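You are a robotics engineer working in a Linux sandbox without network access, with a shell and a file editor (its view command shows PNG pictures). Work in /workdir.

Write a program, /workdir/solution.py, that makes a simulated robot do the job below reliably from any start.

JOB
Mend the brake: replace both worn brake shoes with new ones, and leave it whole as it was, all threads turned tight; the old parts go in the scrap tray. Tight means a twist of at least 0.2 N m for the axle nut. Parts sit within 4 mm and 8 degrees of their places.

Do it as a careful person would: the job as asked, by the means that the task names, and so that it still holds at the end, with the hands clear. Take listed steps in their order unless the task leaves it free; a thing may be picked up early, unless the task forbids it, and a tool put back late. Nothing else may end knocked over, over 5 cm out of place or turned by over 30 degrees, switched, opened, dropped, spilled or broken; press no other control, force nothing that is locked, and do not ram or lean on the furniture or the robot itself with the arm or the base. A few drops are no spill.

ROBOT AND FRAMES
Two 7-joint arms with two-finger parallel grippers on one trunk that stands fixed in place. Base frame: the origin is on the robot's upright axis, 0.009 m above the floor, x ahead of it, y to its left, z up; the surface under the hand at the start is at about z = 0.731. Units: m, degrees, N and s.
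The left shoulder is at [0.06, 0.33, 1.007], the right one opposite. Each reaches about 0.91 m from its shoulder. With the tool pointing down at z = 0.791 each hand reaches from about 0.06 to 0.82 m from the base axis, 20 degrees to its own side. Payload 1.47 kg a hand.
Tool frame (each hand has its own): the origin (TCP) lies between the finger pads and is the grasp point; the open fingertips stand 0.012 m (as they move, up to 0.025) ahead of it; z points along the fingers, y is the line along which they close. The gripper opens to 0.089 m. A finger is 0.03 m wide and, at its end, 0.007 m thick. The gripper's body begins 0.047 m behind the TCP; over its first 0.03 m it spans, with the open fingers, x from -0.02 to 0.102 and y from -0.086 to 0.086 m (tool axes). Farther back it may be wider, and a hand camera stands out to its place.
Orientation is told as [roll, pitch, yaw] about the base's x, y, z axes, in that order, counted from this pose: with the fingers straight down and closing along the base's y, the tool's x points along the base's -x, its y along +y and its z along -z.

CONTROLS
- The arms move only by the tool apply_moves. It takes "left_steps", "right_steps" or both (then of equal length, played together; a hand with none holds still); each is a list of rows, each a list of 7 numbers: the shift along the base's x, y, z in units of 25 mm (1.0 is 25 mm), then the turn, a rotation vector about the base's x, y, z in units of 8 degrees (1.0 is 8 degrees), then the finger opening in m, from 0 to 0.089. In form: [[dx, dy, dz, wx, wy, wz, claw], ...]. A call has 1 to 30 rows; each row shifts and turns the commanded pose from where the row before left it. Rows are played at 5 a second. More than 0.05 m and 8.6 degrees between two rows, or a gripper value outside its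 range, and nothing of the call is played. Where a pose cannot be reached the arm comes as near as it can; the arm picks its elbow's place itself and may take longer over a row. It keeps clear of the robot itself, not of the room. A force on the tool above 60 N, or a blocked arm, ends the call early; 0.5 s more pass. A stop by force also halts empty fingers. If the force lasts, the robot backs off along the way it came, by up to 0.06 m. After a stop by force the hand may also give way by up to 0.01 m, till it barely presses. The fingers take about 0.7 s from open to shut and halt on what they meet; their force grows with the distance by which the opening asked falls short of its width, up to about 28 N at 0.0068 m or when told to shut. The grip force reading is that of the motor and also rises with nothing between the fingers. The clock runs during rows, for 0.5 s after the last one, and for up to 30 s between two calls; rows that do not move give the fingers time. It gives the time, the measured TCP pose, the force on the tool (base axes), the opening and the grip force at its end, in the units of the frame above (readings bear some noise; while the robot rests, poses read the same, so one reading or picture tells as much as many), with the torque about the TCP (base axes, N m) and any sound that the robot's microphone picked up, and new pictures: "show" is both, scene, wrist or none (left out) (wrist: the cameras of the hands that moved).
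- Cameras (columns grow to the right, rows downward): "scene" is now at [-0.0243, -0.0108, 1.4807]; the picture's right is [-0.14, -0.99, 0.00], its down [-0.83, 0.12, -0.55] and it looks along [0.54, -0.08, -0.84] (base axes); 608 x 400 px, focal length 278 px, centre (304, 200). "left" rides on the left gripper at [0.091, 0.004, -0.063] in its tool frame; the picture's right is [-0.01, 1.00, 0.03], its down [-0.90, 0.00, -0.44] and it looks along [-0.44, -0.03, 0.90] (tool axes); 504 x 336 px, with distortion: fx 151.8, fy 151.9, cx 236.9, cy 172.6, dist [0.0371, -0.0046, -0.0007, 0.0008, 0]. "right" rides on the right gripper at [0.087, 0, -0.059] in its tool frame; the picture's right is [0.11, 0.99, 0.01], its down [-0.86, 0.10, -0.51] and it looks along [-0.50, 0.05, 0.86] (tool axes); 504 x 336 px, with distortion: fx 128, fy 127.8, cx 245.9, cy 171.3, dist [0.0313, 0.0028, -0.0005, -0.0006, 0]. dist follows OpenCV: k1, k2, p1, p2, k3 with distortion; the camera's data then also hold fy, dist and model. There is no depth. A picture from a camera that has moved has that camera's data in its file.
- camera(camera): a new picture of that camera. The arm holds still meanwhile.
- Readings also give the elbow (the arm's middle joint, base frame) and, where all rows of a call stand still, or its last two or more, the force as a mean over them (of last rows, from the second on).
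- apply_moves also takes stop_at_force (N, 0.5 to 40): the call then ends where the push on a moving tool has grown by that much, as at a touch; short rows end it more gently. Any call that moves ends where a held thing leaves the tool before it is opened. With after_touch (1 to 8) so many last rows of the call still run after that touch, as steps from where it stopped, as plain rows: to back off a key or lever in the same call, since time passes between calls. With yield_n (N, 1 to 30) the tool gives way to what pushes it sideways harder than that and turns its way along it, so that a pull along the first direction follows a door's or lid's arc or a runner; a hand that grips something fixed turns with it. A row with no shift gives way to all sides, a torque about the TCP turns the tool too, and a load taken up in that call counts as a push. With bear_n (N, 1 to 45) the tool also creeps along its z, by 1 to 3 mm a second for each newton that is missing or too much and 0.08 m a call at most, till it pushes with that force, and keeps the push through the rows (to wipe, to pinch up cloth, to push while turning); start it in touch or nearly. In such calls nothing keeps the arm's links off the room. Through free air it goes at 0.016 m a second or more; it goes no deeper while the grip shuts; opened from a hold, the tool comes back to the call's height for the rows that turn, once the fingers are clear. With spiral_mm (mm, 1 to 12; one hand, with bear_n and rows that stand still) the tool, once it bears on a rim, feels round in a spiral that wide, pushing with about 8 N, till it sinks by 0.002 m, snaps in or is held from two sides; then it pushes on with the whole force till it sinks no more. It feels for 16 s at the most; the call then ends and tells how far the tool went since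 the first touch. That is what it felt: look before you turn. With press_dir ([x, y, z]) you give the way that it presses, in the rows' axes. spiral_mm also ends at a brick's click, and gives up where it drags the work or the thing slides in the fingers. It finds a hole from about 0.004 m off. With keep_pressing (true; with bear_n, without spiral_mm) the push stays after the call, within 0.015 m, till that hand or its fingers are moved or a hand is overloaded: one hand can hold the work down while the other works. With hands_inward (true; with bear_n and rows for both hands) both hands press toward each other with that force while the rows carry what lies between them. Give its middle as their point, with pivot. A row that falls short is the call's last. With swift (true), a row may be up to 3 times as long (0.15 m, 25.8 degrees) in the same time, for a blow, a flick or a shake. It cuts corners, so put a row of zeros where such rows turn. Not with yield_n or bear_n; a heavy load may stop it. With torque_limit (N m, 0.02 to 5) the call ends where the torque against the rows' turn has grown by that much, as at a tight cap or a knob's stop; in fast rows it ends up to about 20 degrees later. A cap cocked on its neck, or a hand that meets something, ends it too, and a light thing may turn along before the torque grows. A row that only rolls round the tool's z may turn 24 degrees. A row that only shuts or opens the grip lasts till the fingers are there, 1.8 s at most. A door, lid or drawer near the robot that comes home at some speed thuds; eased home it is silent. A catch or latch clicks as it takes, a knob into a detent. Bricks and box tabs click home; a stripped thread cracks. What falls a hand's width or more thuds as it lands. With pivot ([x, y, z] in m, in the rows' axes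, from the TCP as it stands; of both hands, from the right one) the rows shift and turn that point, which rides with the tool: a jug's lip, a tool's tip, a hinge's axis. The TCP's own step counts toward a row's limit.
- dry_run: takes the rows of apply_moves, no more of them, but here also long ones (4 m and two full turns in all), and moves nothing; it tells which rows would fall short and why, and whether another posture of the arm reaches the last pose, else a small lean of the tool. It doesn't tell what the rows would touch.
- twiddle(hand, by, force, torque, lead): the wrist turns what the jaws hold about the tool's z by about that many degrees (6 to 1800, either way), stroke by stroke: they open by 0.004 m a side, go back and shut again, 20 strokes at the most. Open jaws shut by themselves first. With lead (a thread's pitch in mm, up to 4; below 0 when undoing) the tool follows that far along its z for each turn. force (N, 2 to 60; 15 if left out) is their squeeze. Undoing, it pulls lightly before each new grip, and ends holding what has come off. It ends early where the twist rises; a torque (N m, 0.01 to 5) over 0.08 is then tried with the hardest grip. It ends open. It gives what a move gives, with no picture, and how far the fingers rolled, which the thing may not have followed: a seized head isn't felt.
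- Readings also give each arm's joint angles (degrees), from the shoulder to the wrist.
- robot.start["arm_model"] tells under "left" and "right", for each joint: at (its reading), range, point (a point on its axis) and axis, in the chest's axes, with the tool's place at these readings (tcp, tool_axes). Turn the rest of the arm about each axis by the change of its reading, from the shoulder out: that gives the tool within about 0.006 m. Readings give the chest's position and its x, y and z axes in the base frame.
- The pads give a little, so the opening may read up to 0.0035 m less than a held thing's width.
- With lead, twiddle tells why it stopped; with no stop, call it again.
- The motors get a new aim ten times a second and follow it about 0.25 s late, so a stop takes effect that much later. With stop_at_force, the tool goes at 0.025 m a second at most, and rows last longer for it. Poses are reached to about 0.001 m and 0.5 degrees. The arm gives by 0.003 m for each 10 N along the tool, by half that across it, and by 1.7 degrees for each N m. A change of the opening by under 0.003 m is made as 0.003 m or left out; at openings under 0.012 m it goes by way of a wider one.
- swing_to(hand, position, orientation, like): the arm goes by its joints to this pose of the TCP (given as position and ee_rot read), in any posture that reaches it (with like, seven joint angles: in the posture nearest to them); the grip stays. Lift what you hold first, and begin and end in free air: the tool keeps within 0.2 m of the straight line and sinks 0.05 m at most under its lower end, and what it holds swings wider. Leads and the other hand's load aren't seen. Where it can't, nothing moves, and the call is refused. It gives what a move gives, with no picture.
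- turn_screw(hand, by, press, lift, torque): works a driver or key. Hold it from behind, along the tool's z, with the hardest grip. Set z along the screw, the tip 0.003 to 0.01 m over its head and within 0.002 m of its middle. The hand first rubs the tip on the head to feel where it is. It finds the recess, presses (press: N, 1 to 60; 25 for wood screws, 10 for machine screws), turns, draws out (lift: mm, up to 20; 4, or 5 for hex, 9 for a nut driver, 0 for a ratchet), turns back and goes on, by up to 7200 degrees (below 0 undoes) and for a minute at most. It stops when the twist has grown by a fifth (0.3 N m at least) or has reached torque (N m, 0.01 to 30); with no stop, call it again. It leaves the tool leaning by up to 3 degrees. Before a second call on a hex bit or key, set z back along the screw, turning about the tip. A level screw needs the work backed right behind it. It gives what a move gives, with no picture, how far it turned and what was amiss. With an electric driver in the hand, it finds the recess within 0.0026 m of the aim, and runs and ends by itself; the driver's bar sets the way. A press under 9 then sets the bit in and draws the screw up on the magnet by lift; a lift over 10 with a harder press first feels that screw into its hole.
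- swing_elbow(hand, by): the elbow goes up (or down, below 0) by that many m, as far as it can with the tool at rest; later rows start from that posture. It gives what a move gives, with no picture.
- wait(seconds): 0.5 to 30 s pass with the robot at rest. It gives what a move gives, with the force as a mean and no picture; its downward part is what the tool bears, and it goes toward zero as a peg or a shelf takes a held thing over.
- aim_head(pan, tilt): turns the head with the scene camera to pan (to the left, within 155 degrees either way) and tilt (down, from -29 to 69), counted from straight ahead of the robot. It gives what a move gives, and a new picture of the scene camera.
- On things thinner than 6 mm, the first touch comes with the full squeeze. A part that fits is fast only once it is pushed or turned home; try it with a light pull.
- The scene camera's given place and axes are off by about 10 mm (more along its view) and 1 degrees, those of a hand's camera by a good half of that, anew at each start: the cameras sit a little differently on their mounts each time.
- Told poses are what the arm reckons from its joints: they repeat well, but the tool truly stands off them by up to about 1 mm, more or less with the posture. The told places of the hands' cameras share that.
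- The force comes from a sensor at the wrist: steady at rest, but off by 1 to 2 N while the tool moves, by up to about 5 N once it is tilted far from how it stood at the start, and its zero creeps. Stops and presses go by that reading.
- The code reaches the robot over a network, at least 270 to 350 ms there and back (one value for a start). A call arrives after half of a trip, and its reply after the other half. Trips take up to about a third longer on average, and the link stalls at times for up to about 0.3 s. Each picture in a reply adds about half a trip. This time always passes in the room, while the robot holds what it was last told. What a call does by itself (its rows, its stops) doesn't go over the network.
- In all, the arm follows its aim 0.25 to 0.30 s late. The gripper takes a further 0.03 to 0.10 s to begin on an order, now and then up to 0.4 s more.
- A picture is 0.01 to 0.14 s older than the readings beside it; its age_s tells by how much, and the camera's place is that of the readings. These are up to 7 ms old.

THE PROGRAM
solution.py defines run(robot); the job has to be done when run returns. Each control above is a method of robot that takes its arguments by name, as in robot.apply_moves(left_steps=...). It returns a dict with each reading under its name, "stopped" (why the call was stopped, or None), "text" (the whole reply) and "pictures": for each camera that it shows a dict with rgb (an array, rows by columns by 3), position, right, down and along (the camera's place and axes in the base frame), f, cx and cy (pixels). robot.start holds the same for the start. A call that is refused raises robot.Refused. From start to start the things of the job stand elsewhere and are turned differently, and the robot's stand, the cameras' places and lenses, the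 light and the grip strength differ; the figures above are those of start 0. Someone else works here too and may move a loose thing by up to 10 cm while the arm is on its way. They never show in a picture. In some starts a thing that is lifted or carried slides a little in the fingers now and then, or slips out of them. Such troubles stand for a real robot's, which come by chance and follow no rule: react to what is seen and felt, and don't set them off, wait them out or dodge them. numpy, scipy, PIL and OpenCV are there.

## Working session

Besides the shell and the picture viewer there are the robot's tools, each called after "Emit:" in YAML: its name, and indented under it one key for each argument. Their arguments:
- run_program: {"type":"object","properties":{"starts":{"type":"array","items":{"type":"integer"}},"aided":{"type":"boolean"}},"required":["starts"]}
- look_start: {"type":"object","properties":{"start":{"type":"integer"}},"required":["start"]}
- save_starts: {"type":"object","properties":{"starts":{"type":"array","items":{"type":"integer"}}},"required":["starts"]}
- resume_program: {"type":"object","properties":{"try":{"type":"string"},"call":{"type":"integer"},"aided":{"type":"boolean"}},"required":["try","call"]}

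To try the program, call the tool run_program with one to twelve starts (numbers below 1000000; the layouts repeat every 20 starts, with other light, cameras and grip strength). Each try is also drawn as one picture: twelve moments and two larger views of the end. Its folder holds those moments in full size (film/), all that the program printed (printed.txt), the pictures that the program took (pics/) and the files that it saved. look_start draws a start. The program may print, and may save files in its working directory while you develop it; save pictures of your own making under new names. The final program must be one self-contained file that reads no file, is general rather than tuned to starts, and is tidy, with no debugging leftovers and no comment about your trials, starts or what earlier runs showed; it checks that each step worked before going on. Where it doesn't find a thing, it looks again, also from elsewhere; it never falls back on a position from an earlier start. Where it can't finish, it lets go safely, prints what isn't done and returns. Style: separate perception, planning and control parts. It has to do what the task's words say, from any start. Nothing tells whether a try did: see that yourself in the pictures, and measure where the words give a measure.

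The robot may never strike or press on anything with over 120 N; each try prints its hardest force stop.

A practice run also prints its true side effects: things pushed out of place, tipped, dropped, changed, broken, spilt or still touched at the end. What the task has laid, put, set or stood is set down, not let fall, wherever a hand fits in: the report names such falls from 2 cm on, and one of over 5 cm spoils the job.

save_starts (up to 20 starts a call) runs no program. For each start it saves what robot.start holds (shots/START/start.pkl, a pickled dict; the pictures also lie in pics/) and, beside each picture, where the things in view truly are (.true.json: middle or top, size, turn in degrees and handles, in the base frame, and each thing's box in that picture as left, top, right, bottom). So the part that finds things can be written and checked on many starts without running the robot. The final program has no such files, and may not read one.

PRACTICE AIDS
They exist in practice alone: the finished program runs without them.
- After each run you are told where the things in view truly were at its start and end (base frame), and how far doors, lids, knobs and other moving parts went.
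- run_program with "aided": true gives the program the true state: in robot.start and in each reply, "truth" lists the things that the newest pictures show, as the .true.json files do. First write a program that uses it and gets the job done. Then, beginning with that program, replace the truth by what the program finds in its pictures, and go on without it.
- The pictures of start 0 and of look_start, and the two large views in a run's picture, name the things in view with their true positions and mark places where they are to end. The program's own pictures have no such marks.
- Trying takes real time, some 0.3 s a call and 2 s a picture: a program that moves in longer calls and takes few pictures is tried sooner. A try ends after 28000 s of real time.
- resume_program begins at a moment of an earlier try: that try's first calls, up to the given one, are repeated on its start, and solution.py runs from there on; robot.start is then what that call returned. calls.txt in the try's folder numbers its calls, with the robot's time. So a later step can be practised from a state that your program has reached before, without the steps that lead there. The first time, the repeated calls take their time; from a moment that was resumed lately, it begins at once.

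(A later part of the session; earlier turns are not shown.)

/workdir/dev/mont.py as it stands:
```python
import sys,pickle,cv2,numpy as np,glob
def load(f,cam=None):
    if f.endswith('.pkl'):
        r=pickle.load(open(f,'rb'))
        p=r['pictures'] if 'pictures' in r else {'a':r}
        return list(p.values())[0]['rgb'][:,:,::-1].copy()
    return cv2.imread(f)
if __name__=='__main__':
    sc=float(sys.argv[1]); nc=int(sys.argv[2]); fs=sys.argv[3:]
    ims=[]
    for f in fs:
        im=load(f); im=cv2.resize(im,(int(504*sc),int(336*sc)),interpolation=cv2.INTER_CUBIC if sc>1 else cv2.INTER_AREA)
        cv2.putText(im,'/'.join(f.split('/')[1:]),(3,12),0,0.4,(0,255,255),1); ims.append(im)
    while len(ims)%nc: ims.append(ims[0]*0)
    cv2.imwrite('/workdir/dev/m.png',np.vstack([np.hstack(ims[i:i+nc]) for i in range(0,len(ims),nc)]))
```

View /workdir/dev/m.png

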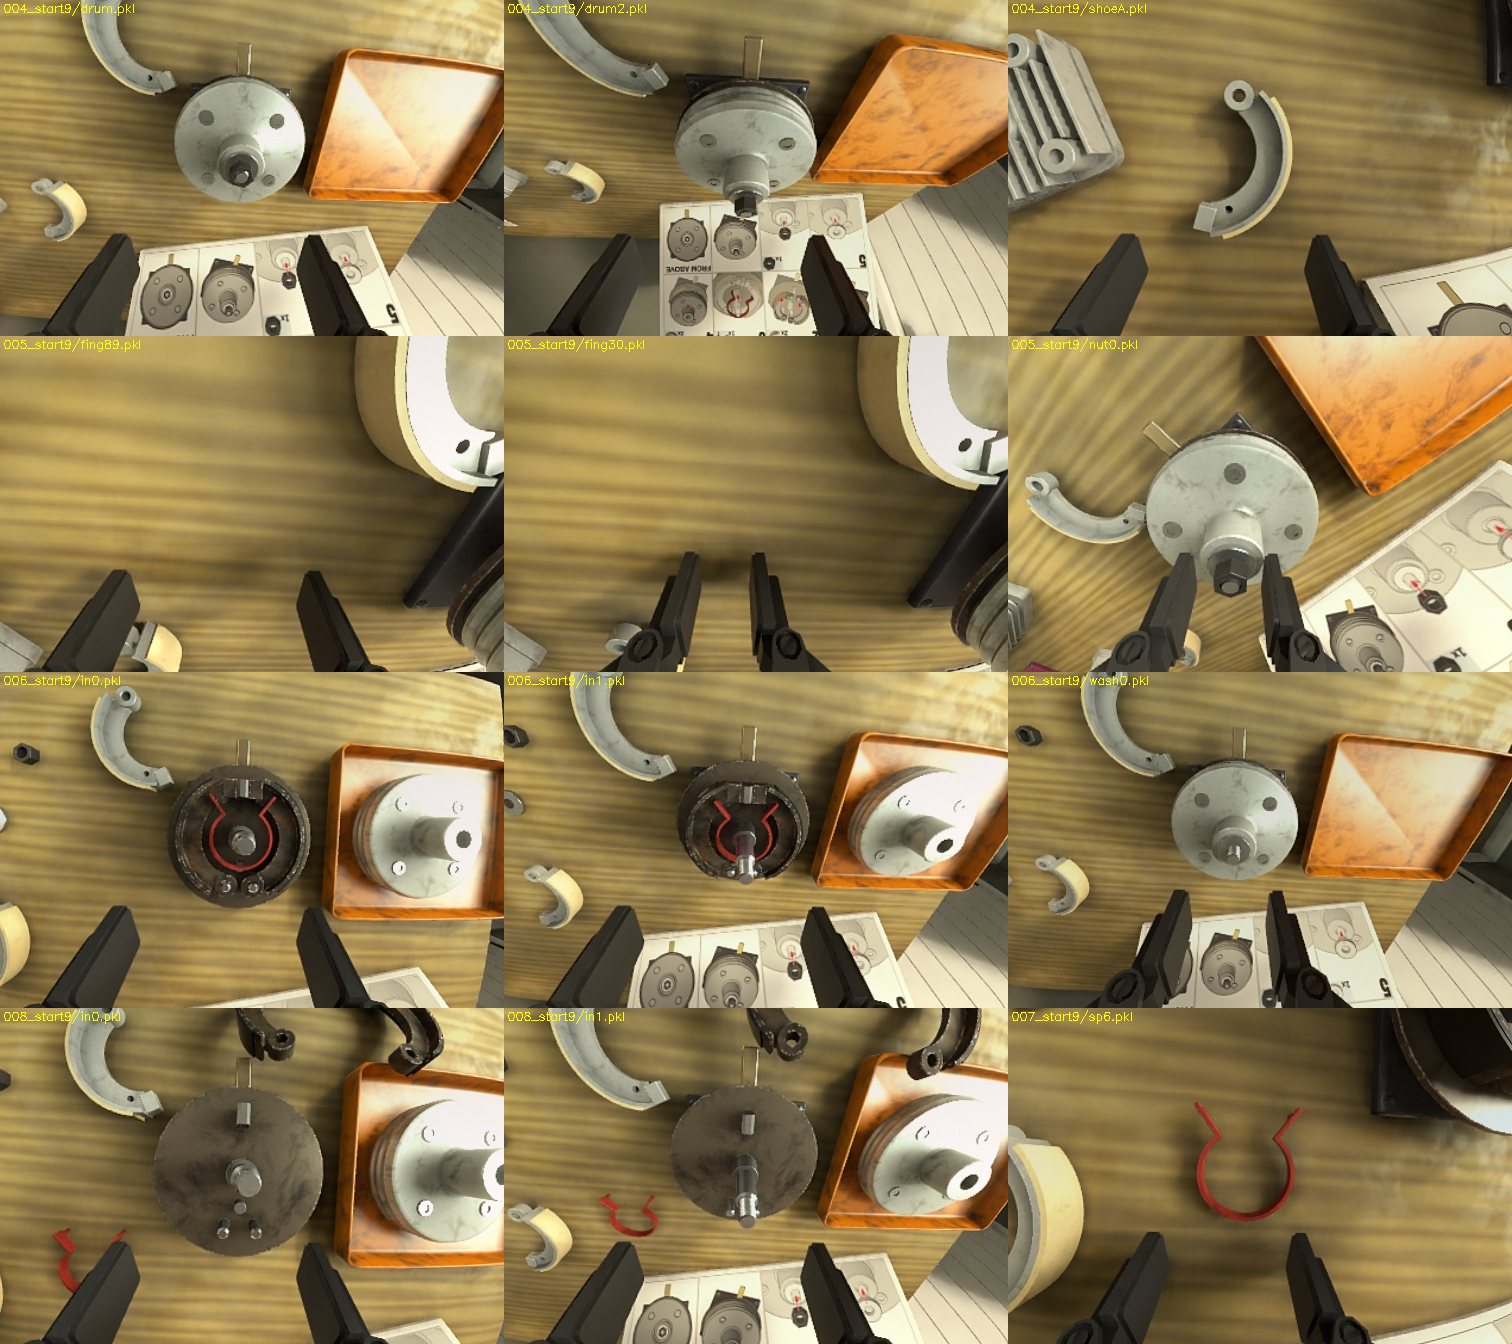

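```bash
cd /workdir && cat dev/t4.py && python3 dev/t4.py && python3 -c "
import json
for t in json.load(open('shots/0/pics/000_scene.true.json')): print(t)
" 2>&1 | head -30; ls shots/0/pics
```

```text
import sys,json; sys.path.insert(0,'dev')
from vis0 import *
out=[]
for s in range(20):
    st=pickle.load(open(f'shots/{s}/start.pkl','rb')); pickle.dump({'pictures':{'a':st['pictures']['scene']}},open('/tmp/a.pkl','wb'))
    t=[t for t in json.load(open(f'shots/{s}/pics/000_scene.true.json'))['things'] if 'drum' in t['name']][0]
    z=t['foot_top_z'][0]-0.035; v=V('/tmp/a.pkl'); res=0.0025
    im=v.ortho(t['centre'],z,0.5,res,t['yaw'])[60:340,:,::-1].copy()
    cs,sn=np.cos(np.radians(t['yaw'])),np.sin(np.radians(t['yaw']))
    for sy in (-0.33,0.33):
        d=np.array([0.06,sy])-t['centre'][:2]; u,w=cs*d[0]+sn*d[1],-sn*d[0]+cs*d[1]
        for r in (0.27,0.70): cv2.circle(im,(int(200+u/res),int(140-w/res)),int(r/res),(0,255,0) if sy<0 else (255,0,0),1)
    for k in range(-4,5):
        for j in range(-3,4): cv2.circle(im,(200+40*k,140+40*j),1,(255,255,0),-1)
    cv2.putText(im,str(s),(3,20),0,0.7,(0,255,255),2); out.append(im)
cv2.imwrite('dev/m.png',np.vstack([np.hstack(out[i:i+4]) for i in range(0,20,4)]))
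time_s
things
000_left.json
000_left.png
000_left.true.json
000_right.json
000_right.png
000_right.true.json
000_scene.json
000_scene.png
000_scene.true.json
```

View /workdir/dev/m.png

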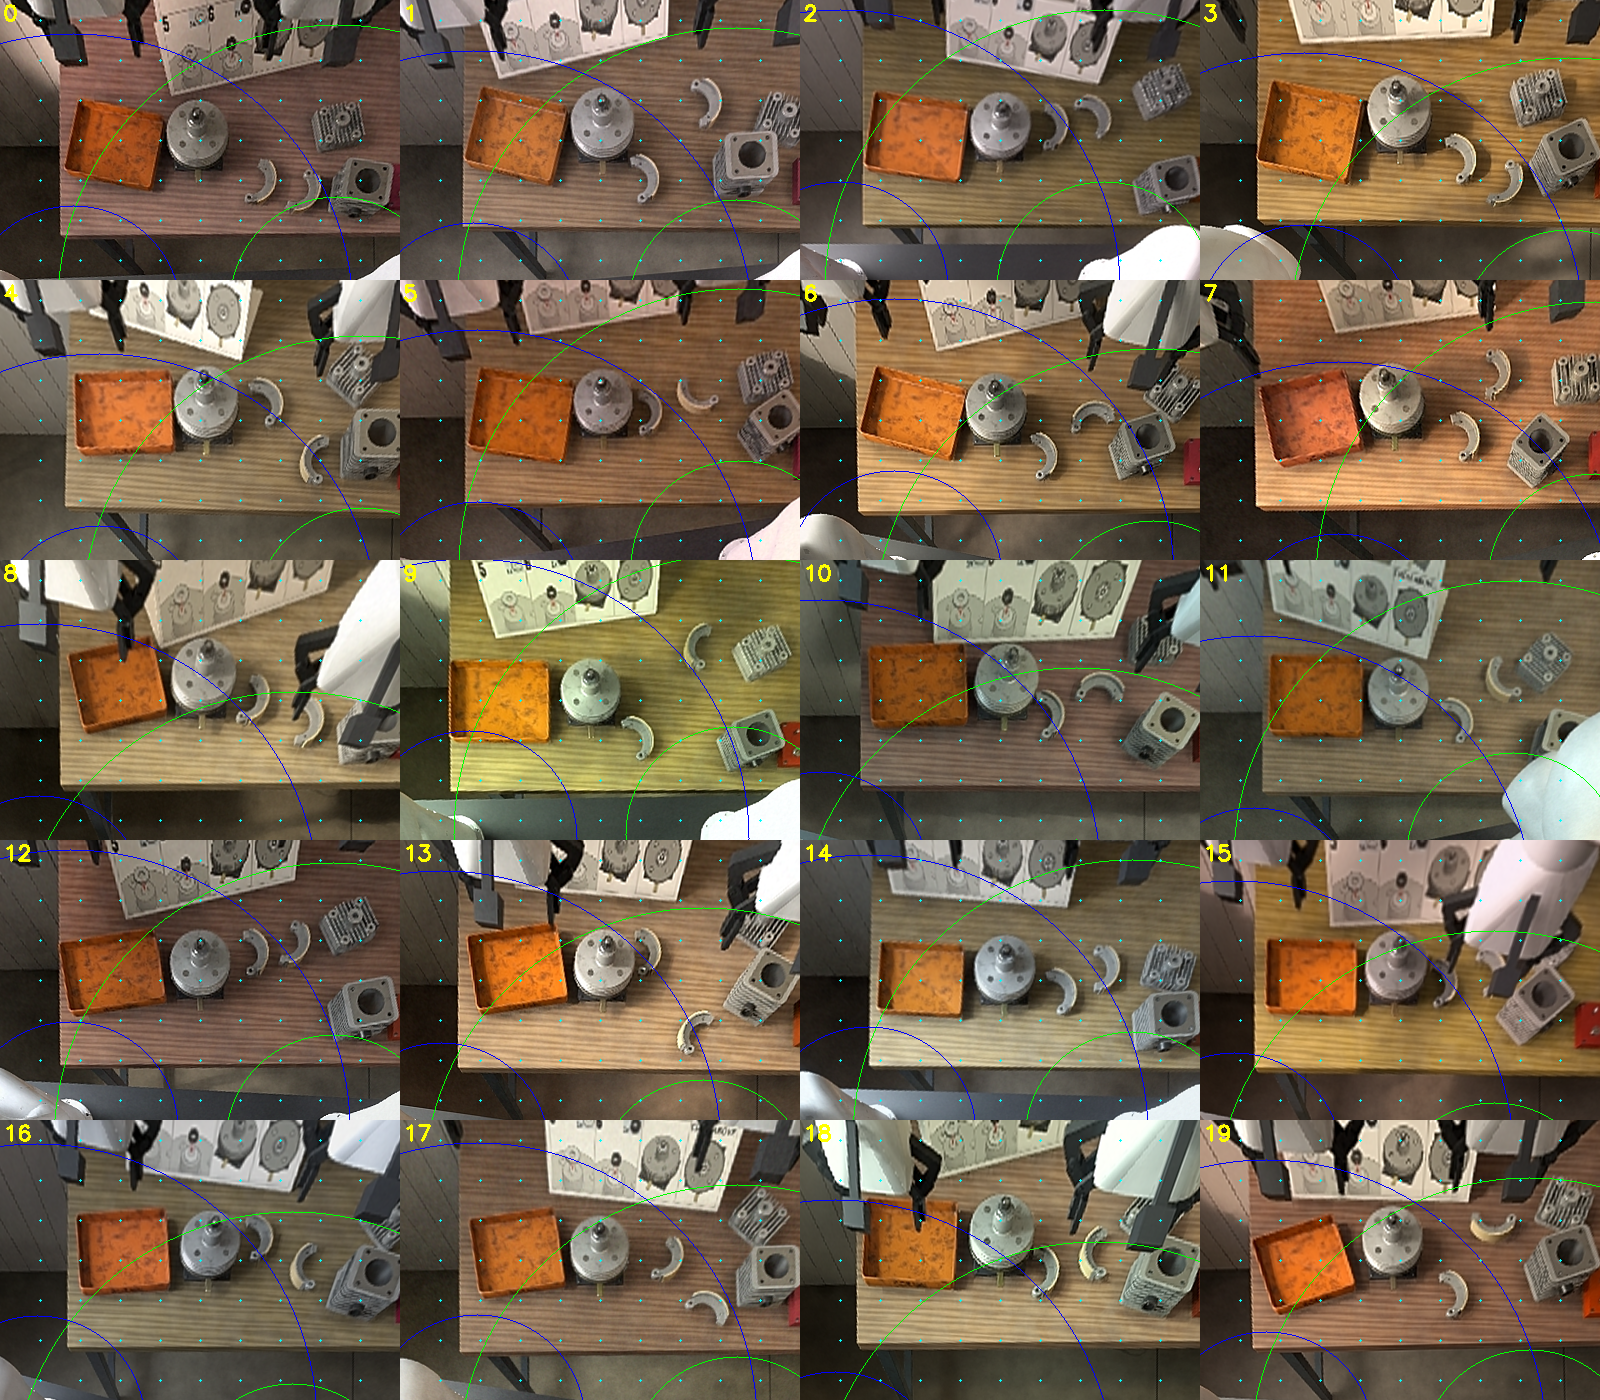

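```bash
cd /workdir && python3 - <<'E'
import json,numpy as np,collections
rows=collections.defaultdict(list)
for s in range(20):
    T={}
    for c in ('scene','left','right'):
        for t in json.load(open(f'shots/{s}/pics/000_{c}.true.json'))['things']: T[(t['name'],t.get('tilt'))]=t
    if s==0:
        for t in T.values(): print(t)
    g=lambda n:[t for k,t in T.items() if k[0]==n]
    d=g('ribbed alloy drum')[0]; sc=d['size'][0]/0.144
    z=np.mean([t['foot_top_z'][0] for n in('scrap tray','new brake shoe','cylinder head','cylinder barrel') for t in g(n)])
    o=[s,round(sc,3),round(z,4)]
    for n in('ribbed alloy drum','axle washer','axle nut','new brake shoe'):
        for t in g(n):
            rows[n].append(np.r_[(np.array(t['foot_top_z'])-z)/sc,np.array(t['size'])/sc]*1000)
    n=g('axle nut'); w=g('axle washer')
    if n and w: o+=[round((n[0]['foot_top_z'][0]-w[0]['foot_top_z'][1])*1000), n[0]['yaw']-d['yaw']]
    l=g('brake leaflet')[0]; o+=[l['size'],l['tilt'],round(l['foot_top_z'][1]-z,3)]
    print(o)
for n,r in rows.items(): print(n,np.mean(r,0).round(2),np.std(r,0).round(2))
E
grep -A6 '^tw' runs/012_start9/printed.txt | cut -c1-330; grep -A6 '^tw' runs/006_start9/printed.txt | cut -c1-330; grep '^nut' runs/012_start9/printed.txt | cut -c1-300
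```

```text
{'name': 'new brake shoe', 'centre': [0.349, -0.26, 0.743], 'size': [0.059, 0.114, 0.024], 'yaw': -124.0, 'tilt': 0, 'foot_top_z': [0.731, 0.754], 'box': [193, 104, 223, 139]}
{'name': 'new brake shoe', 'centre': [0.379, -0.156, 0.743], 'size': [0.059, 0.114, 0.024], 'yaw': -112.0, 'tilt': 180, 'foot_top_z': [0.731, 0.754], 'box': [229, 117, 255, 151]}
{'name': 'ribbed alloy drum', 'centre': [0.483, 0.0, 0.797], 'size': [0.143, 0.143, 0.062], 'yaw': -92.0, 'tilt': 0, 'foot_top_z': [0.766, 0.828], 'box': [260, 150, 303, 189]}
{'name': 'axle washer', 'centre': [0.483, 0.0, 0.83], 'size': [0.031, 0.031, 0.005], 'yaw': -92.0, 'tilt': 0, 'foot_top_z': [0.828, 0.833], 'box': [280, 174, 290, 184]}
{'name': 'axle nut', 'centre': [0.483, 0.0, 0.84], 'size': [0.019, 0.022, 0.011], 'yaw': 61.0, 'tilt': 0, 'foot_top_z': [0.835, 0.846], 'box': [282, 178, 290, 185]}
{'name': 'scrap', 'top': [0.485, 0.204, 0.735], 'size': [0.21, 0.175], 'yaw': -104.0}
{'name': 'scrap tray', 'centre': [0.485, 0.204, 0.744], 'size': [0.216, 0.181, 0.026], 'yaw': -104.0, 'tilt': 0, 'foot_top_z': [0.731, 0.757], 'box': [296, 140, 378, 199]}
{'name': 'cylinder barrel', 'centre': [0.336, -0.381, 0.77], 'size': [0.109, 0.11, 0.078], 'yaw': -101.0, 'tilt': 0, 'foot_top_z': [0.731, 0.808], 'box': [121, 85, 186, 138]}
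{'name': 'cylinder head', 'centre': [0.513, -0.348, 0.753], 'size': [0.108, 0.096, 0.044], 'yaw': -82.0, 'tilt': 0, 'foot_top_z': [0.731, 0.775], 'box': [162, 150, 202, 178]}
tw t 814.7 p [0.4016, -0.0015, 0.8743] rot [-0.1, -0.1, 89.9] F [-0.5, -0.3, 0.0] T [0.06, -0.07, -0.01] w 0.0281 gf 0.1 q [44.1, 7.4, -0.2, 124.3, 0.1, 48.1, 133.9] stop None
     | stops so far: 1
     | fingers rolled: 360.0
     | strokes: 3
    n2 [([0.401, -0.002, 0.849], -120.0, 0)]
tw t 875.3 p [0.4014, -0.0014, 0.8712] rot [-0.1, -0.2, 69.9] F [-0.3, -0.1, -0.1] T [0.03, -0.03, -0.02] w 0.0281 gf 0.0 q [35.9, 7.8, 8.1, 124.5, -1.5, 47.6, 155.1] stop None
     | stops so far: 1
     | fingers rolled: 920.0
     | strokes: 6
    n3 [([0.401, -0.002, 0.845], 40.0, 0)]
tw t 936.1 p [0.4014, -0.0021, 0.8674] rot [0.3, 0.0, 69.5] F [-0.3, 0.1, 0.0] T [0.0, -0.04, -0.02] w 0.0281 gf 0.0 q [34.3, 8.3, 9.6, 124.5, -1.5, 47.5, 155.4] stop None
     | stops so far: 1
     | fingers rolled: 900.0
     | strokes: 6
    n4 [([0.401, -0.002, 0.84], -140.0, 0)]
tw t 209.5 p [0.401, -0.0008, 0.8726] rot [-1.1, -0.6, 24.4] F [-0.4, -0.1, -0.1] T [0.0, -0.05, -0.01] w 0.018 gf 28.2 q [13.3, 8.9, 32.0, 124.3, -7.9, 48.2, -154.2] stop it has come off its thread and is still held
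     | fingers rolled: -250.0
     | strokes: 2
     | stopped: it has come off its thread and is still held
[{'name': 'axle nut', 'centre': [0.401, -0.001, 0.854], 'size': [0.018, 0.021, 0.01], 'yaw': -65.0, 'tilt': 2, 'foot_top_z': [0.849, 0.86]}]
lift t 212.4 p [0.4003, -0.0009, 0.9033] rot [-1.1, -0.6, 24.4] F [-0.5, 0.0, -0.6] T [-0.01, -0.07, -0.01] w 0.018 gf 27.6 q [12.7, 5.7, 32.5, 122.3, -5.3, 52.9, -156.1] stop None
     | right joints allow a turn about the tool's z of: [330.0, -20.0]
nut t 794.0 p [0.402, -0.002, 0.8753] rot [0.0, 0.1, -89.9] F [-1.0, 0.4, -0.3] T [0.04, -0.08, -0.01] w 0.018 gf 28.0 q [39.7, 7.4, 4.2, 124.1, -0.6, 48.5, -45.8] stop stopped in row 13 (right hand): the force on the tool changed by as much as was asked; the commanded pose now lies on the row's linTraceback (most recent call last):
  File "<stdin>", line 18, in <module>
IndexError: list index out of range
```

```bash
cd /workdir && python3 - <<'E'
import json,numpy as np,collections
rows=collections.defaultdict(list)
for s in range(20):
    T={}
    for c in ('scene','left','right'):
        for t in json.load(open(f'shots/{s}/pics/000_{c}.true.json'))['things']: T[(t['name'],t.get('tilt'))]=t
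    g=lambda n:[t for k,t in T.items() if k[0]==n]
    d=g('ribbed alloy drum')[0]; sc=d['size'][0]/0.144
    z=np.mean([t['foot_top_z'][0] for n in('scrap tray','new brake shoe','cylinder head','cylinder barrel') for t in g(n)])
    o=[s,round(sc,3),round(float(z),4)]
    for n in('ribbed alloy drum','axle washer','axle nut','new brake shoe'):
        for t in g(n):
            rows[n].append(np.r_[(np.array(t['foot_top_z'])-z)/sc,np.array(t['size'])/sc]*1000)
    n=g('axle nut'); w=g('axle washer')
    if n and w: o+=[round((n[0]['foot_top_z'][0]-w[0]['foot_top_z'][1])*1000), n[0]['yaw']-d['yaw']]
    o+=[g('scrap tray')[0]['size']]
    for l in g('brake leaflet'): o+=[l['size'],l['tilt'],round(float(l['foot_top_z'][1]-z),3)]
    print(o)
for n,r in rows.items(): print(n,np.mean(r,0).round(2),np.std(r,0).round(2))
E
grep -A6 '^tw' runs/005_start9/printed.txt | cut -c1-330; head -c 1500 runs/012_start9/calls.txt; tail -n 8 runs/012_start9/calls.txt | cut -c1-300
```

```text
[0, 0.993, 0.731, 2, 153.0, [0.216, 0.181, 0.026]]
[1, 1.0, 0.744, 2, 131.0, [0.215, 0.185, 0.03]]
[2, 0.979, 0.74, 2, 39.0, [0.237, 0.19, 0.027], [0.391, 0.179, 0.247], 0, 0.247]
[3, 0.972, 0.747, 2, 133.0, [0.216, 0.193, 0.027]]
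[4, 0.993, 0.741, 3, 14.0, [0.232, 0.18, 0.03]]
[5, 0.931, 0.734, 1, -25.0, [0.236, 0.195, 0.026]]
[6, 0.965, 0.749, 3, 116.0, [0.228, 0.168, 0.027]]
[7, 0.979, 0.731, 2, 222.0, [0.208, 0.182, 0.03]]
tw t 92.0 p [0.4015, -0.0014, 0.8628] rot [-0.2, 0.7, -45.5] F [-0.1, 0.1, 0.0] T [-0.02, -0.01, -0.01] w 0.0284 gf 0.0 q [41.5, 8.8, 2.2, 124.5, 0.5, 46.9, -91.2] stop None
     | fingers rolled: -360.0
     | strokes: 3
[{'name': 'axle nut', 'centre': [0.401, -0.002, 0.844], 'size': [0.018, 0.021, 0.01], 'yaw': 44.0, 'tilt': 0, 'foot_top_z': [0.839, 0.849]}]
tw t 124.7 p [0.4019, -0.0012, 0.8644] rot [-1.1, 0.4, -45.3] F [-0.1, 0.1, -0.1] T [-0.02, -0.02, 0.0] w 0.0284 gf 0.1 q [30.6, 9.5, 13.5, 123.4, -2.5, 48.5, -89.1] stop None
     | fingers rolled: -360.0
     | strokes: 3
[{'name': 'axle nut', 'centre': [0.401, -0.002, 0.846], 'size': [0.018, 0.021, 0.01], 'yaw': 45.0, 'tilt': 0, 'foot_top_z': [0.84, 0.851]}]
tw t 158.0 p [0.4022, -0.0018, 0.8657] rot [-1.3, -0.7, -45.5] F [-0.1, 0.1, 0.2] T [-0.02, 0.0, 0.0] w 0.0284 gf 0.1 q [24.7, 9.8, 19.9, 123.2, -5.4, 49.0, -86.5] stop None
     | fingers rolled: -360.0
     | strokes: 3
[{'name': 'axle nut', 'centre': [0.401, -0.002, 0.847], 'size': [0.018, 0.021, 0.01], 'yaw': 45.0, 'tilt': 0, 'foot_top_z': [0.842, 0.852]}]
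tw t 191.8 p [0.4015, -0.0012, 0.8676] rot [-0.7, -1.2, -45.7] F [0.0, 0.2, -0.3] T [-0.04, 0.01, 0.0] w 0.0281 gf 0.0 q [21.1, 9.5, 23.8, 123.6, -6.6, 48.6, -85.2] stop None
     | fingers rolled: -360.0
     | strokes: 3
[{'name': 'axle nut', 'centre': [0.401, -0.002, 0.849], 'size': [0.018, 0.021, 0.01], 'yaw': 45.0, 'tilt': 0, 'foot_top_z': [0.844, 0.854]}]
1 2.9 s apply_moves
2 5.5 s apply_moves
3 7.0 s apply_moves
4 7.3 s camera
5 12.5 s apply_moves
6 13.6 s apply_moves
7 15.0 s apply_moves
8 18.7 s apply_moves
9 19.8 s apply_moves
10 21.3 s apply_moves
11 21.6 s camera
12 24.6 s apply_moves
13 25.6 s apply_moves
14 27.1 s apply_moves
15 29.7 s apply_moves
16 30.8 s apply_moves
17 32.3 s apply_moves
18 32.7 s camera
19 35.4 s apply_moves
20 36.4 s apply_moves
21 37.9 s apply_moves
22 38.2 s camera
23 40.8 s apply_moves
24 41.9 s apply_moves
25 43.3 s apply_moves
26 45.9 s apply_moves
27 47.2 s apply_moves
28 48.6 s apply_moves
29 49.0 s camera
30 51.6 s apply_moves
31 52.7 s apply_moves
32 54.4 s apply_moves
33 56.4 s apply_moves
34 57.5 s apply_moves
35 57.9 s camera
36 59.5 s apply_moves
37 59.9 s camera
38 92.0 s twiddle
39 92.4 s camera
40 124.7 s twiddle
41 125.1 s camera
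42 158.0 s twiddle
43 158.4 s camera
44 191.8 s twiddle
45 209.5 s twiddle
46 209.9 s camera
47 212.4 s apply_moves
48 212.8 s camera
49 214.8 s apply_moves
50 216.8 s apply_moves
51 219.3 s apply_moves
52 220.8 s apply_moves
53 222.7 s apply_moves
54 224.9 s apply_moves
55 225.3 s camera
56 226.7 s apply_moves
57 228.2 s apply_moves
58 228.5 s camera
59 231.0 s apply_moves
60 231.3 s camera
61 233.6 s apply_moves
62 235.5 s apply_moves
63 238.0 s apply_moves
64 239.5 s apply_moves
65 241.4 s apply_moves
66 244.4 s apply_moves
67 244.7 s camera
68 246.4 s apply_moves
69 248.8 s apply_moves
70 249.2 s camera
71 254.3 s apply_moves
72 254.6 s camera
73 257391 794.3 s camera
392 814.7 s twiddle
393 815.0 s camera
394 875.3 s twiddle
395 875.7 s camera
396 936.1 s twiddle
397 936.5 s camera
398 938.5 s apply_movesTraceback (most recent call last):
  File "<stdin>", line 16, in <module>
IndexError: list index out of range
```

```bash
cd /workdir && python3 - <<'E'
import json,numpy as np,collections
rows=collections.defaultdict(list)
for s in range(20):
    T={}
    for c in ('scene','left','right'):
        for t in json.load(open(f'shots/{s}/pics/000_{c}.true.json'))['things']: T[(t['name'],t.get('tilt'))]=t
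    g=lambda n:[t for k,t in T.items() if k[0]==n]
    d=g('ribbed alloy drum')[0]; sc=d['size'][0]/0.144
    zs=[t['foot_top_z'][0] for n in('scrap tray','new brake shoe','cylinder head','cylinder barrel') for t in g(n)]
    if not zs: continue
    z=np.mean(zs)
    o=[s,round(sc,3),round(float(z),4)]
    for n in('ribbed alloy drum','axle washer','axle nut','new brake shoe'):
        for t in g(n):
            rows[n].append(np.r_[(np.array(t['foot_top_z'])-z)/sc,np.array(t['size'])/sc]*1000)
    n=g('axle nut'); w=g('axle washer')
    if n and w: o+=[round((n[0]['foot_top_z'][0]-w[0]['foot_top_z'][1])*1000), n[0]['yaw']-d['yaw']]
    for l in g('brake leaflet'): o+=[l['size'],l['tilt'],round(float(l['foot_top_z'][1]-z),3)]
    if s>7: print(o)
for n,r in rows.items(): print(n,np.mean(r,0).round(2),np.std(r,0).round(2))
E
python3 dev/mont.py 1.5 2 runs/011_start9/p0_0.pkl runs/011_start9/p0_2.pkl runs/011_start9/p0_4.pkl runs/011_start9/p1_4.pkl runs/012_start9/s2.pkl runs/012_start9/d0.pkl
```

```text
[8, 1.0, 0.744, 3, -35.0]
[9, 0.951, 0.737, 2, 135.0, [0.402, 0.184, 0.254], 0, 0.254]
[10, 0.979, 0.731, 4, -9.0]
[11, 0.993, 0.749, 1, -44.0]
[12, 0.951, 0.731, 3, 5.0, [0.428, 0.196, 0.27], 0, 0.27]
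[13, 0.931, 0.743, 2, -16.0]
[14, 1.0, 0.742, 2, 86.0]
[15, 0.986, 0.745, 3, -58.0]
[16, 0.938, 0.748, 2, 22.0]
[17, 0.931, 0.739, 2, 143.0]
[18, 1.0, 0.731, 3, 189.0]
[19, 0.944, 0.745, 1, -10.0]
ribbed alloy drum [ 35.28  97.8  144.   144.    62.42] [0.43 0.34 0.   0.   0.35]
axle washer [ 97.8  102.8   31.83  31.83   5.15] [0.34 0.37 0.32 0.32 0.14]
axle nut [105.11 116.03  18.96  21.83  10.97] [0.81 0.88 0.32 0.32 0.26]
new brake shoe [  0.    23.74  60.   115.    23.89] [0.   0.34 0.28 0.37 0.3 ]
```

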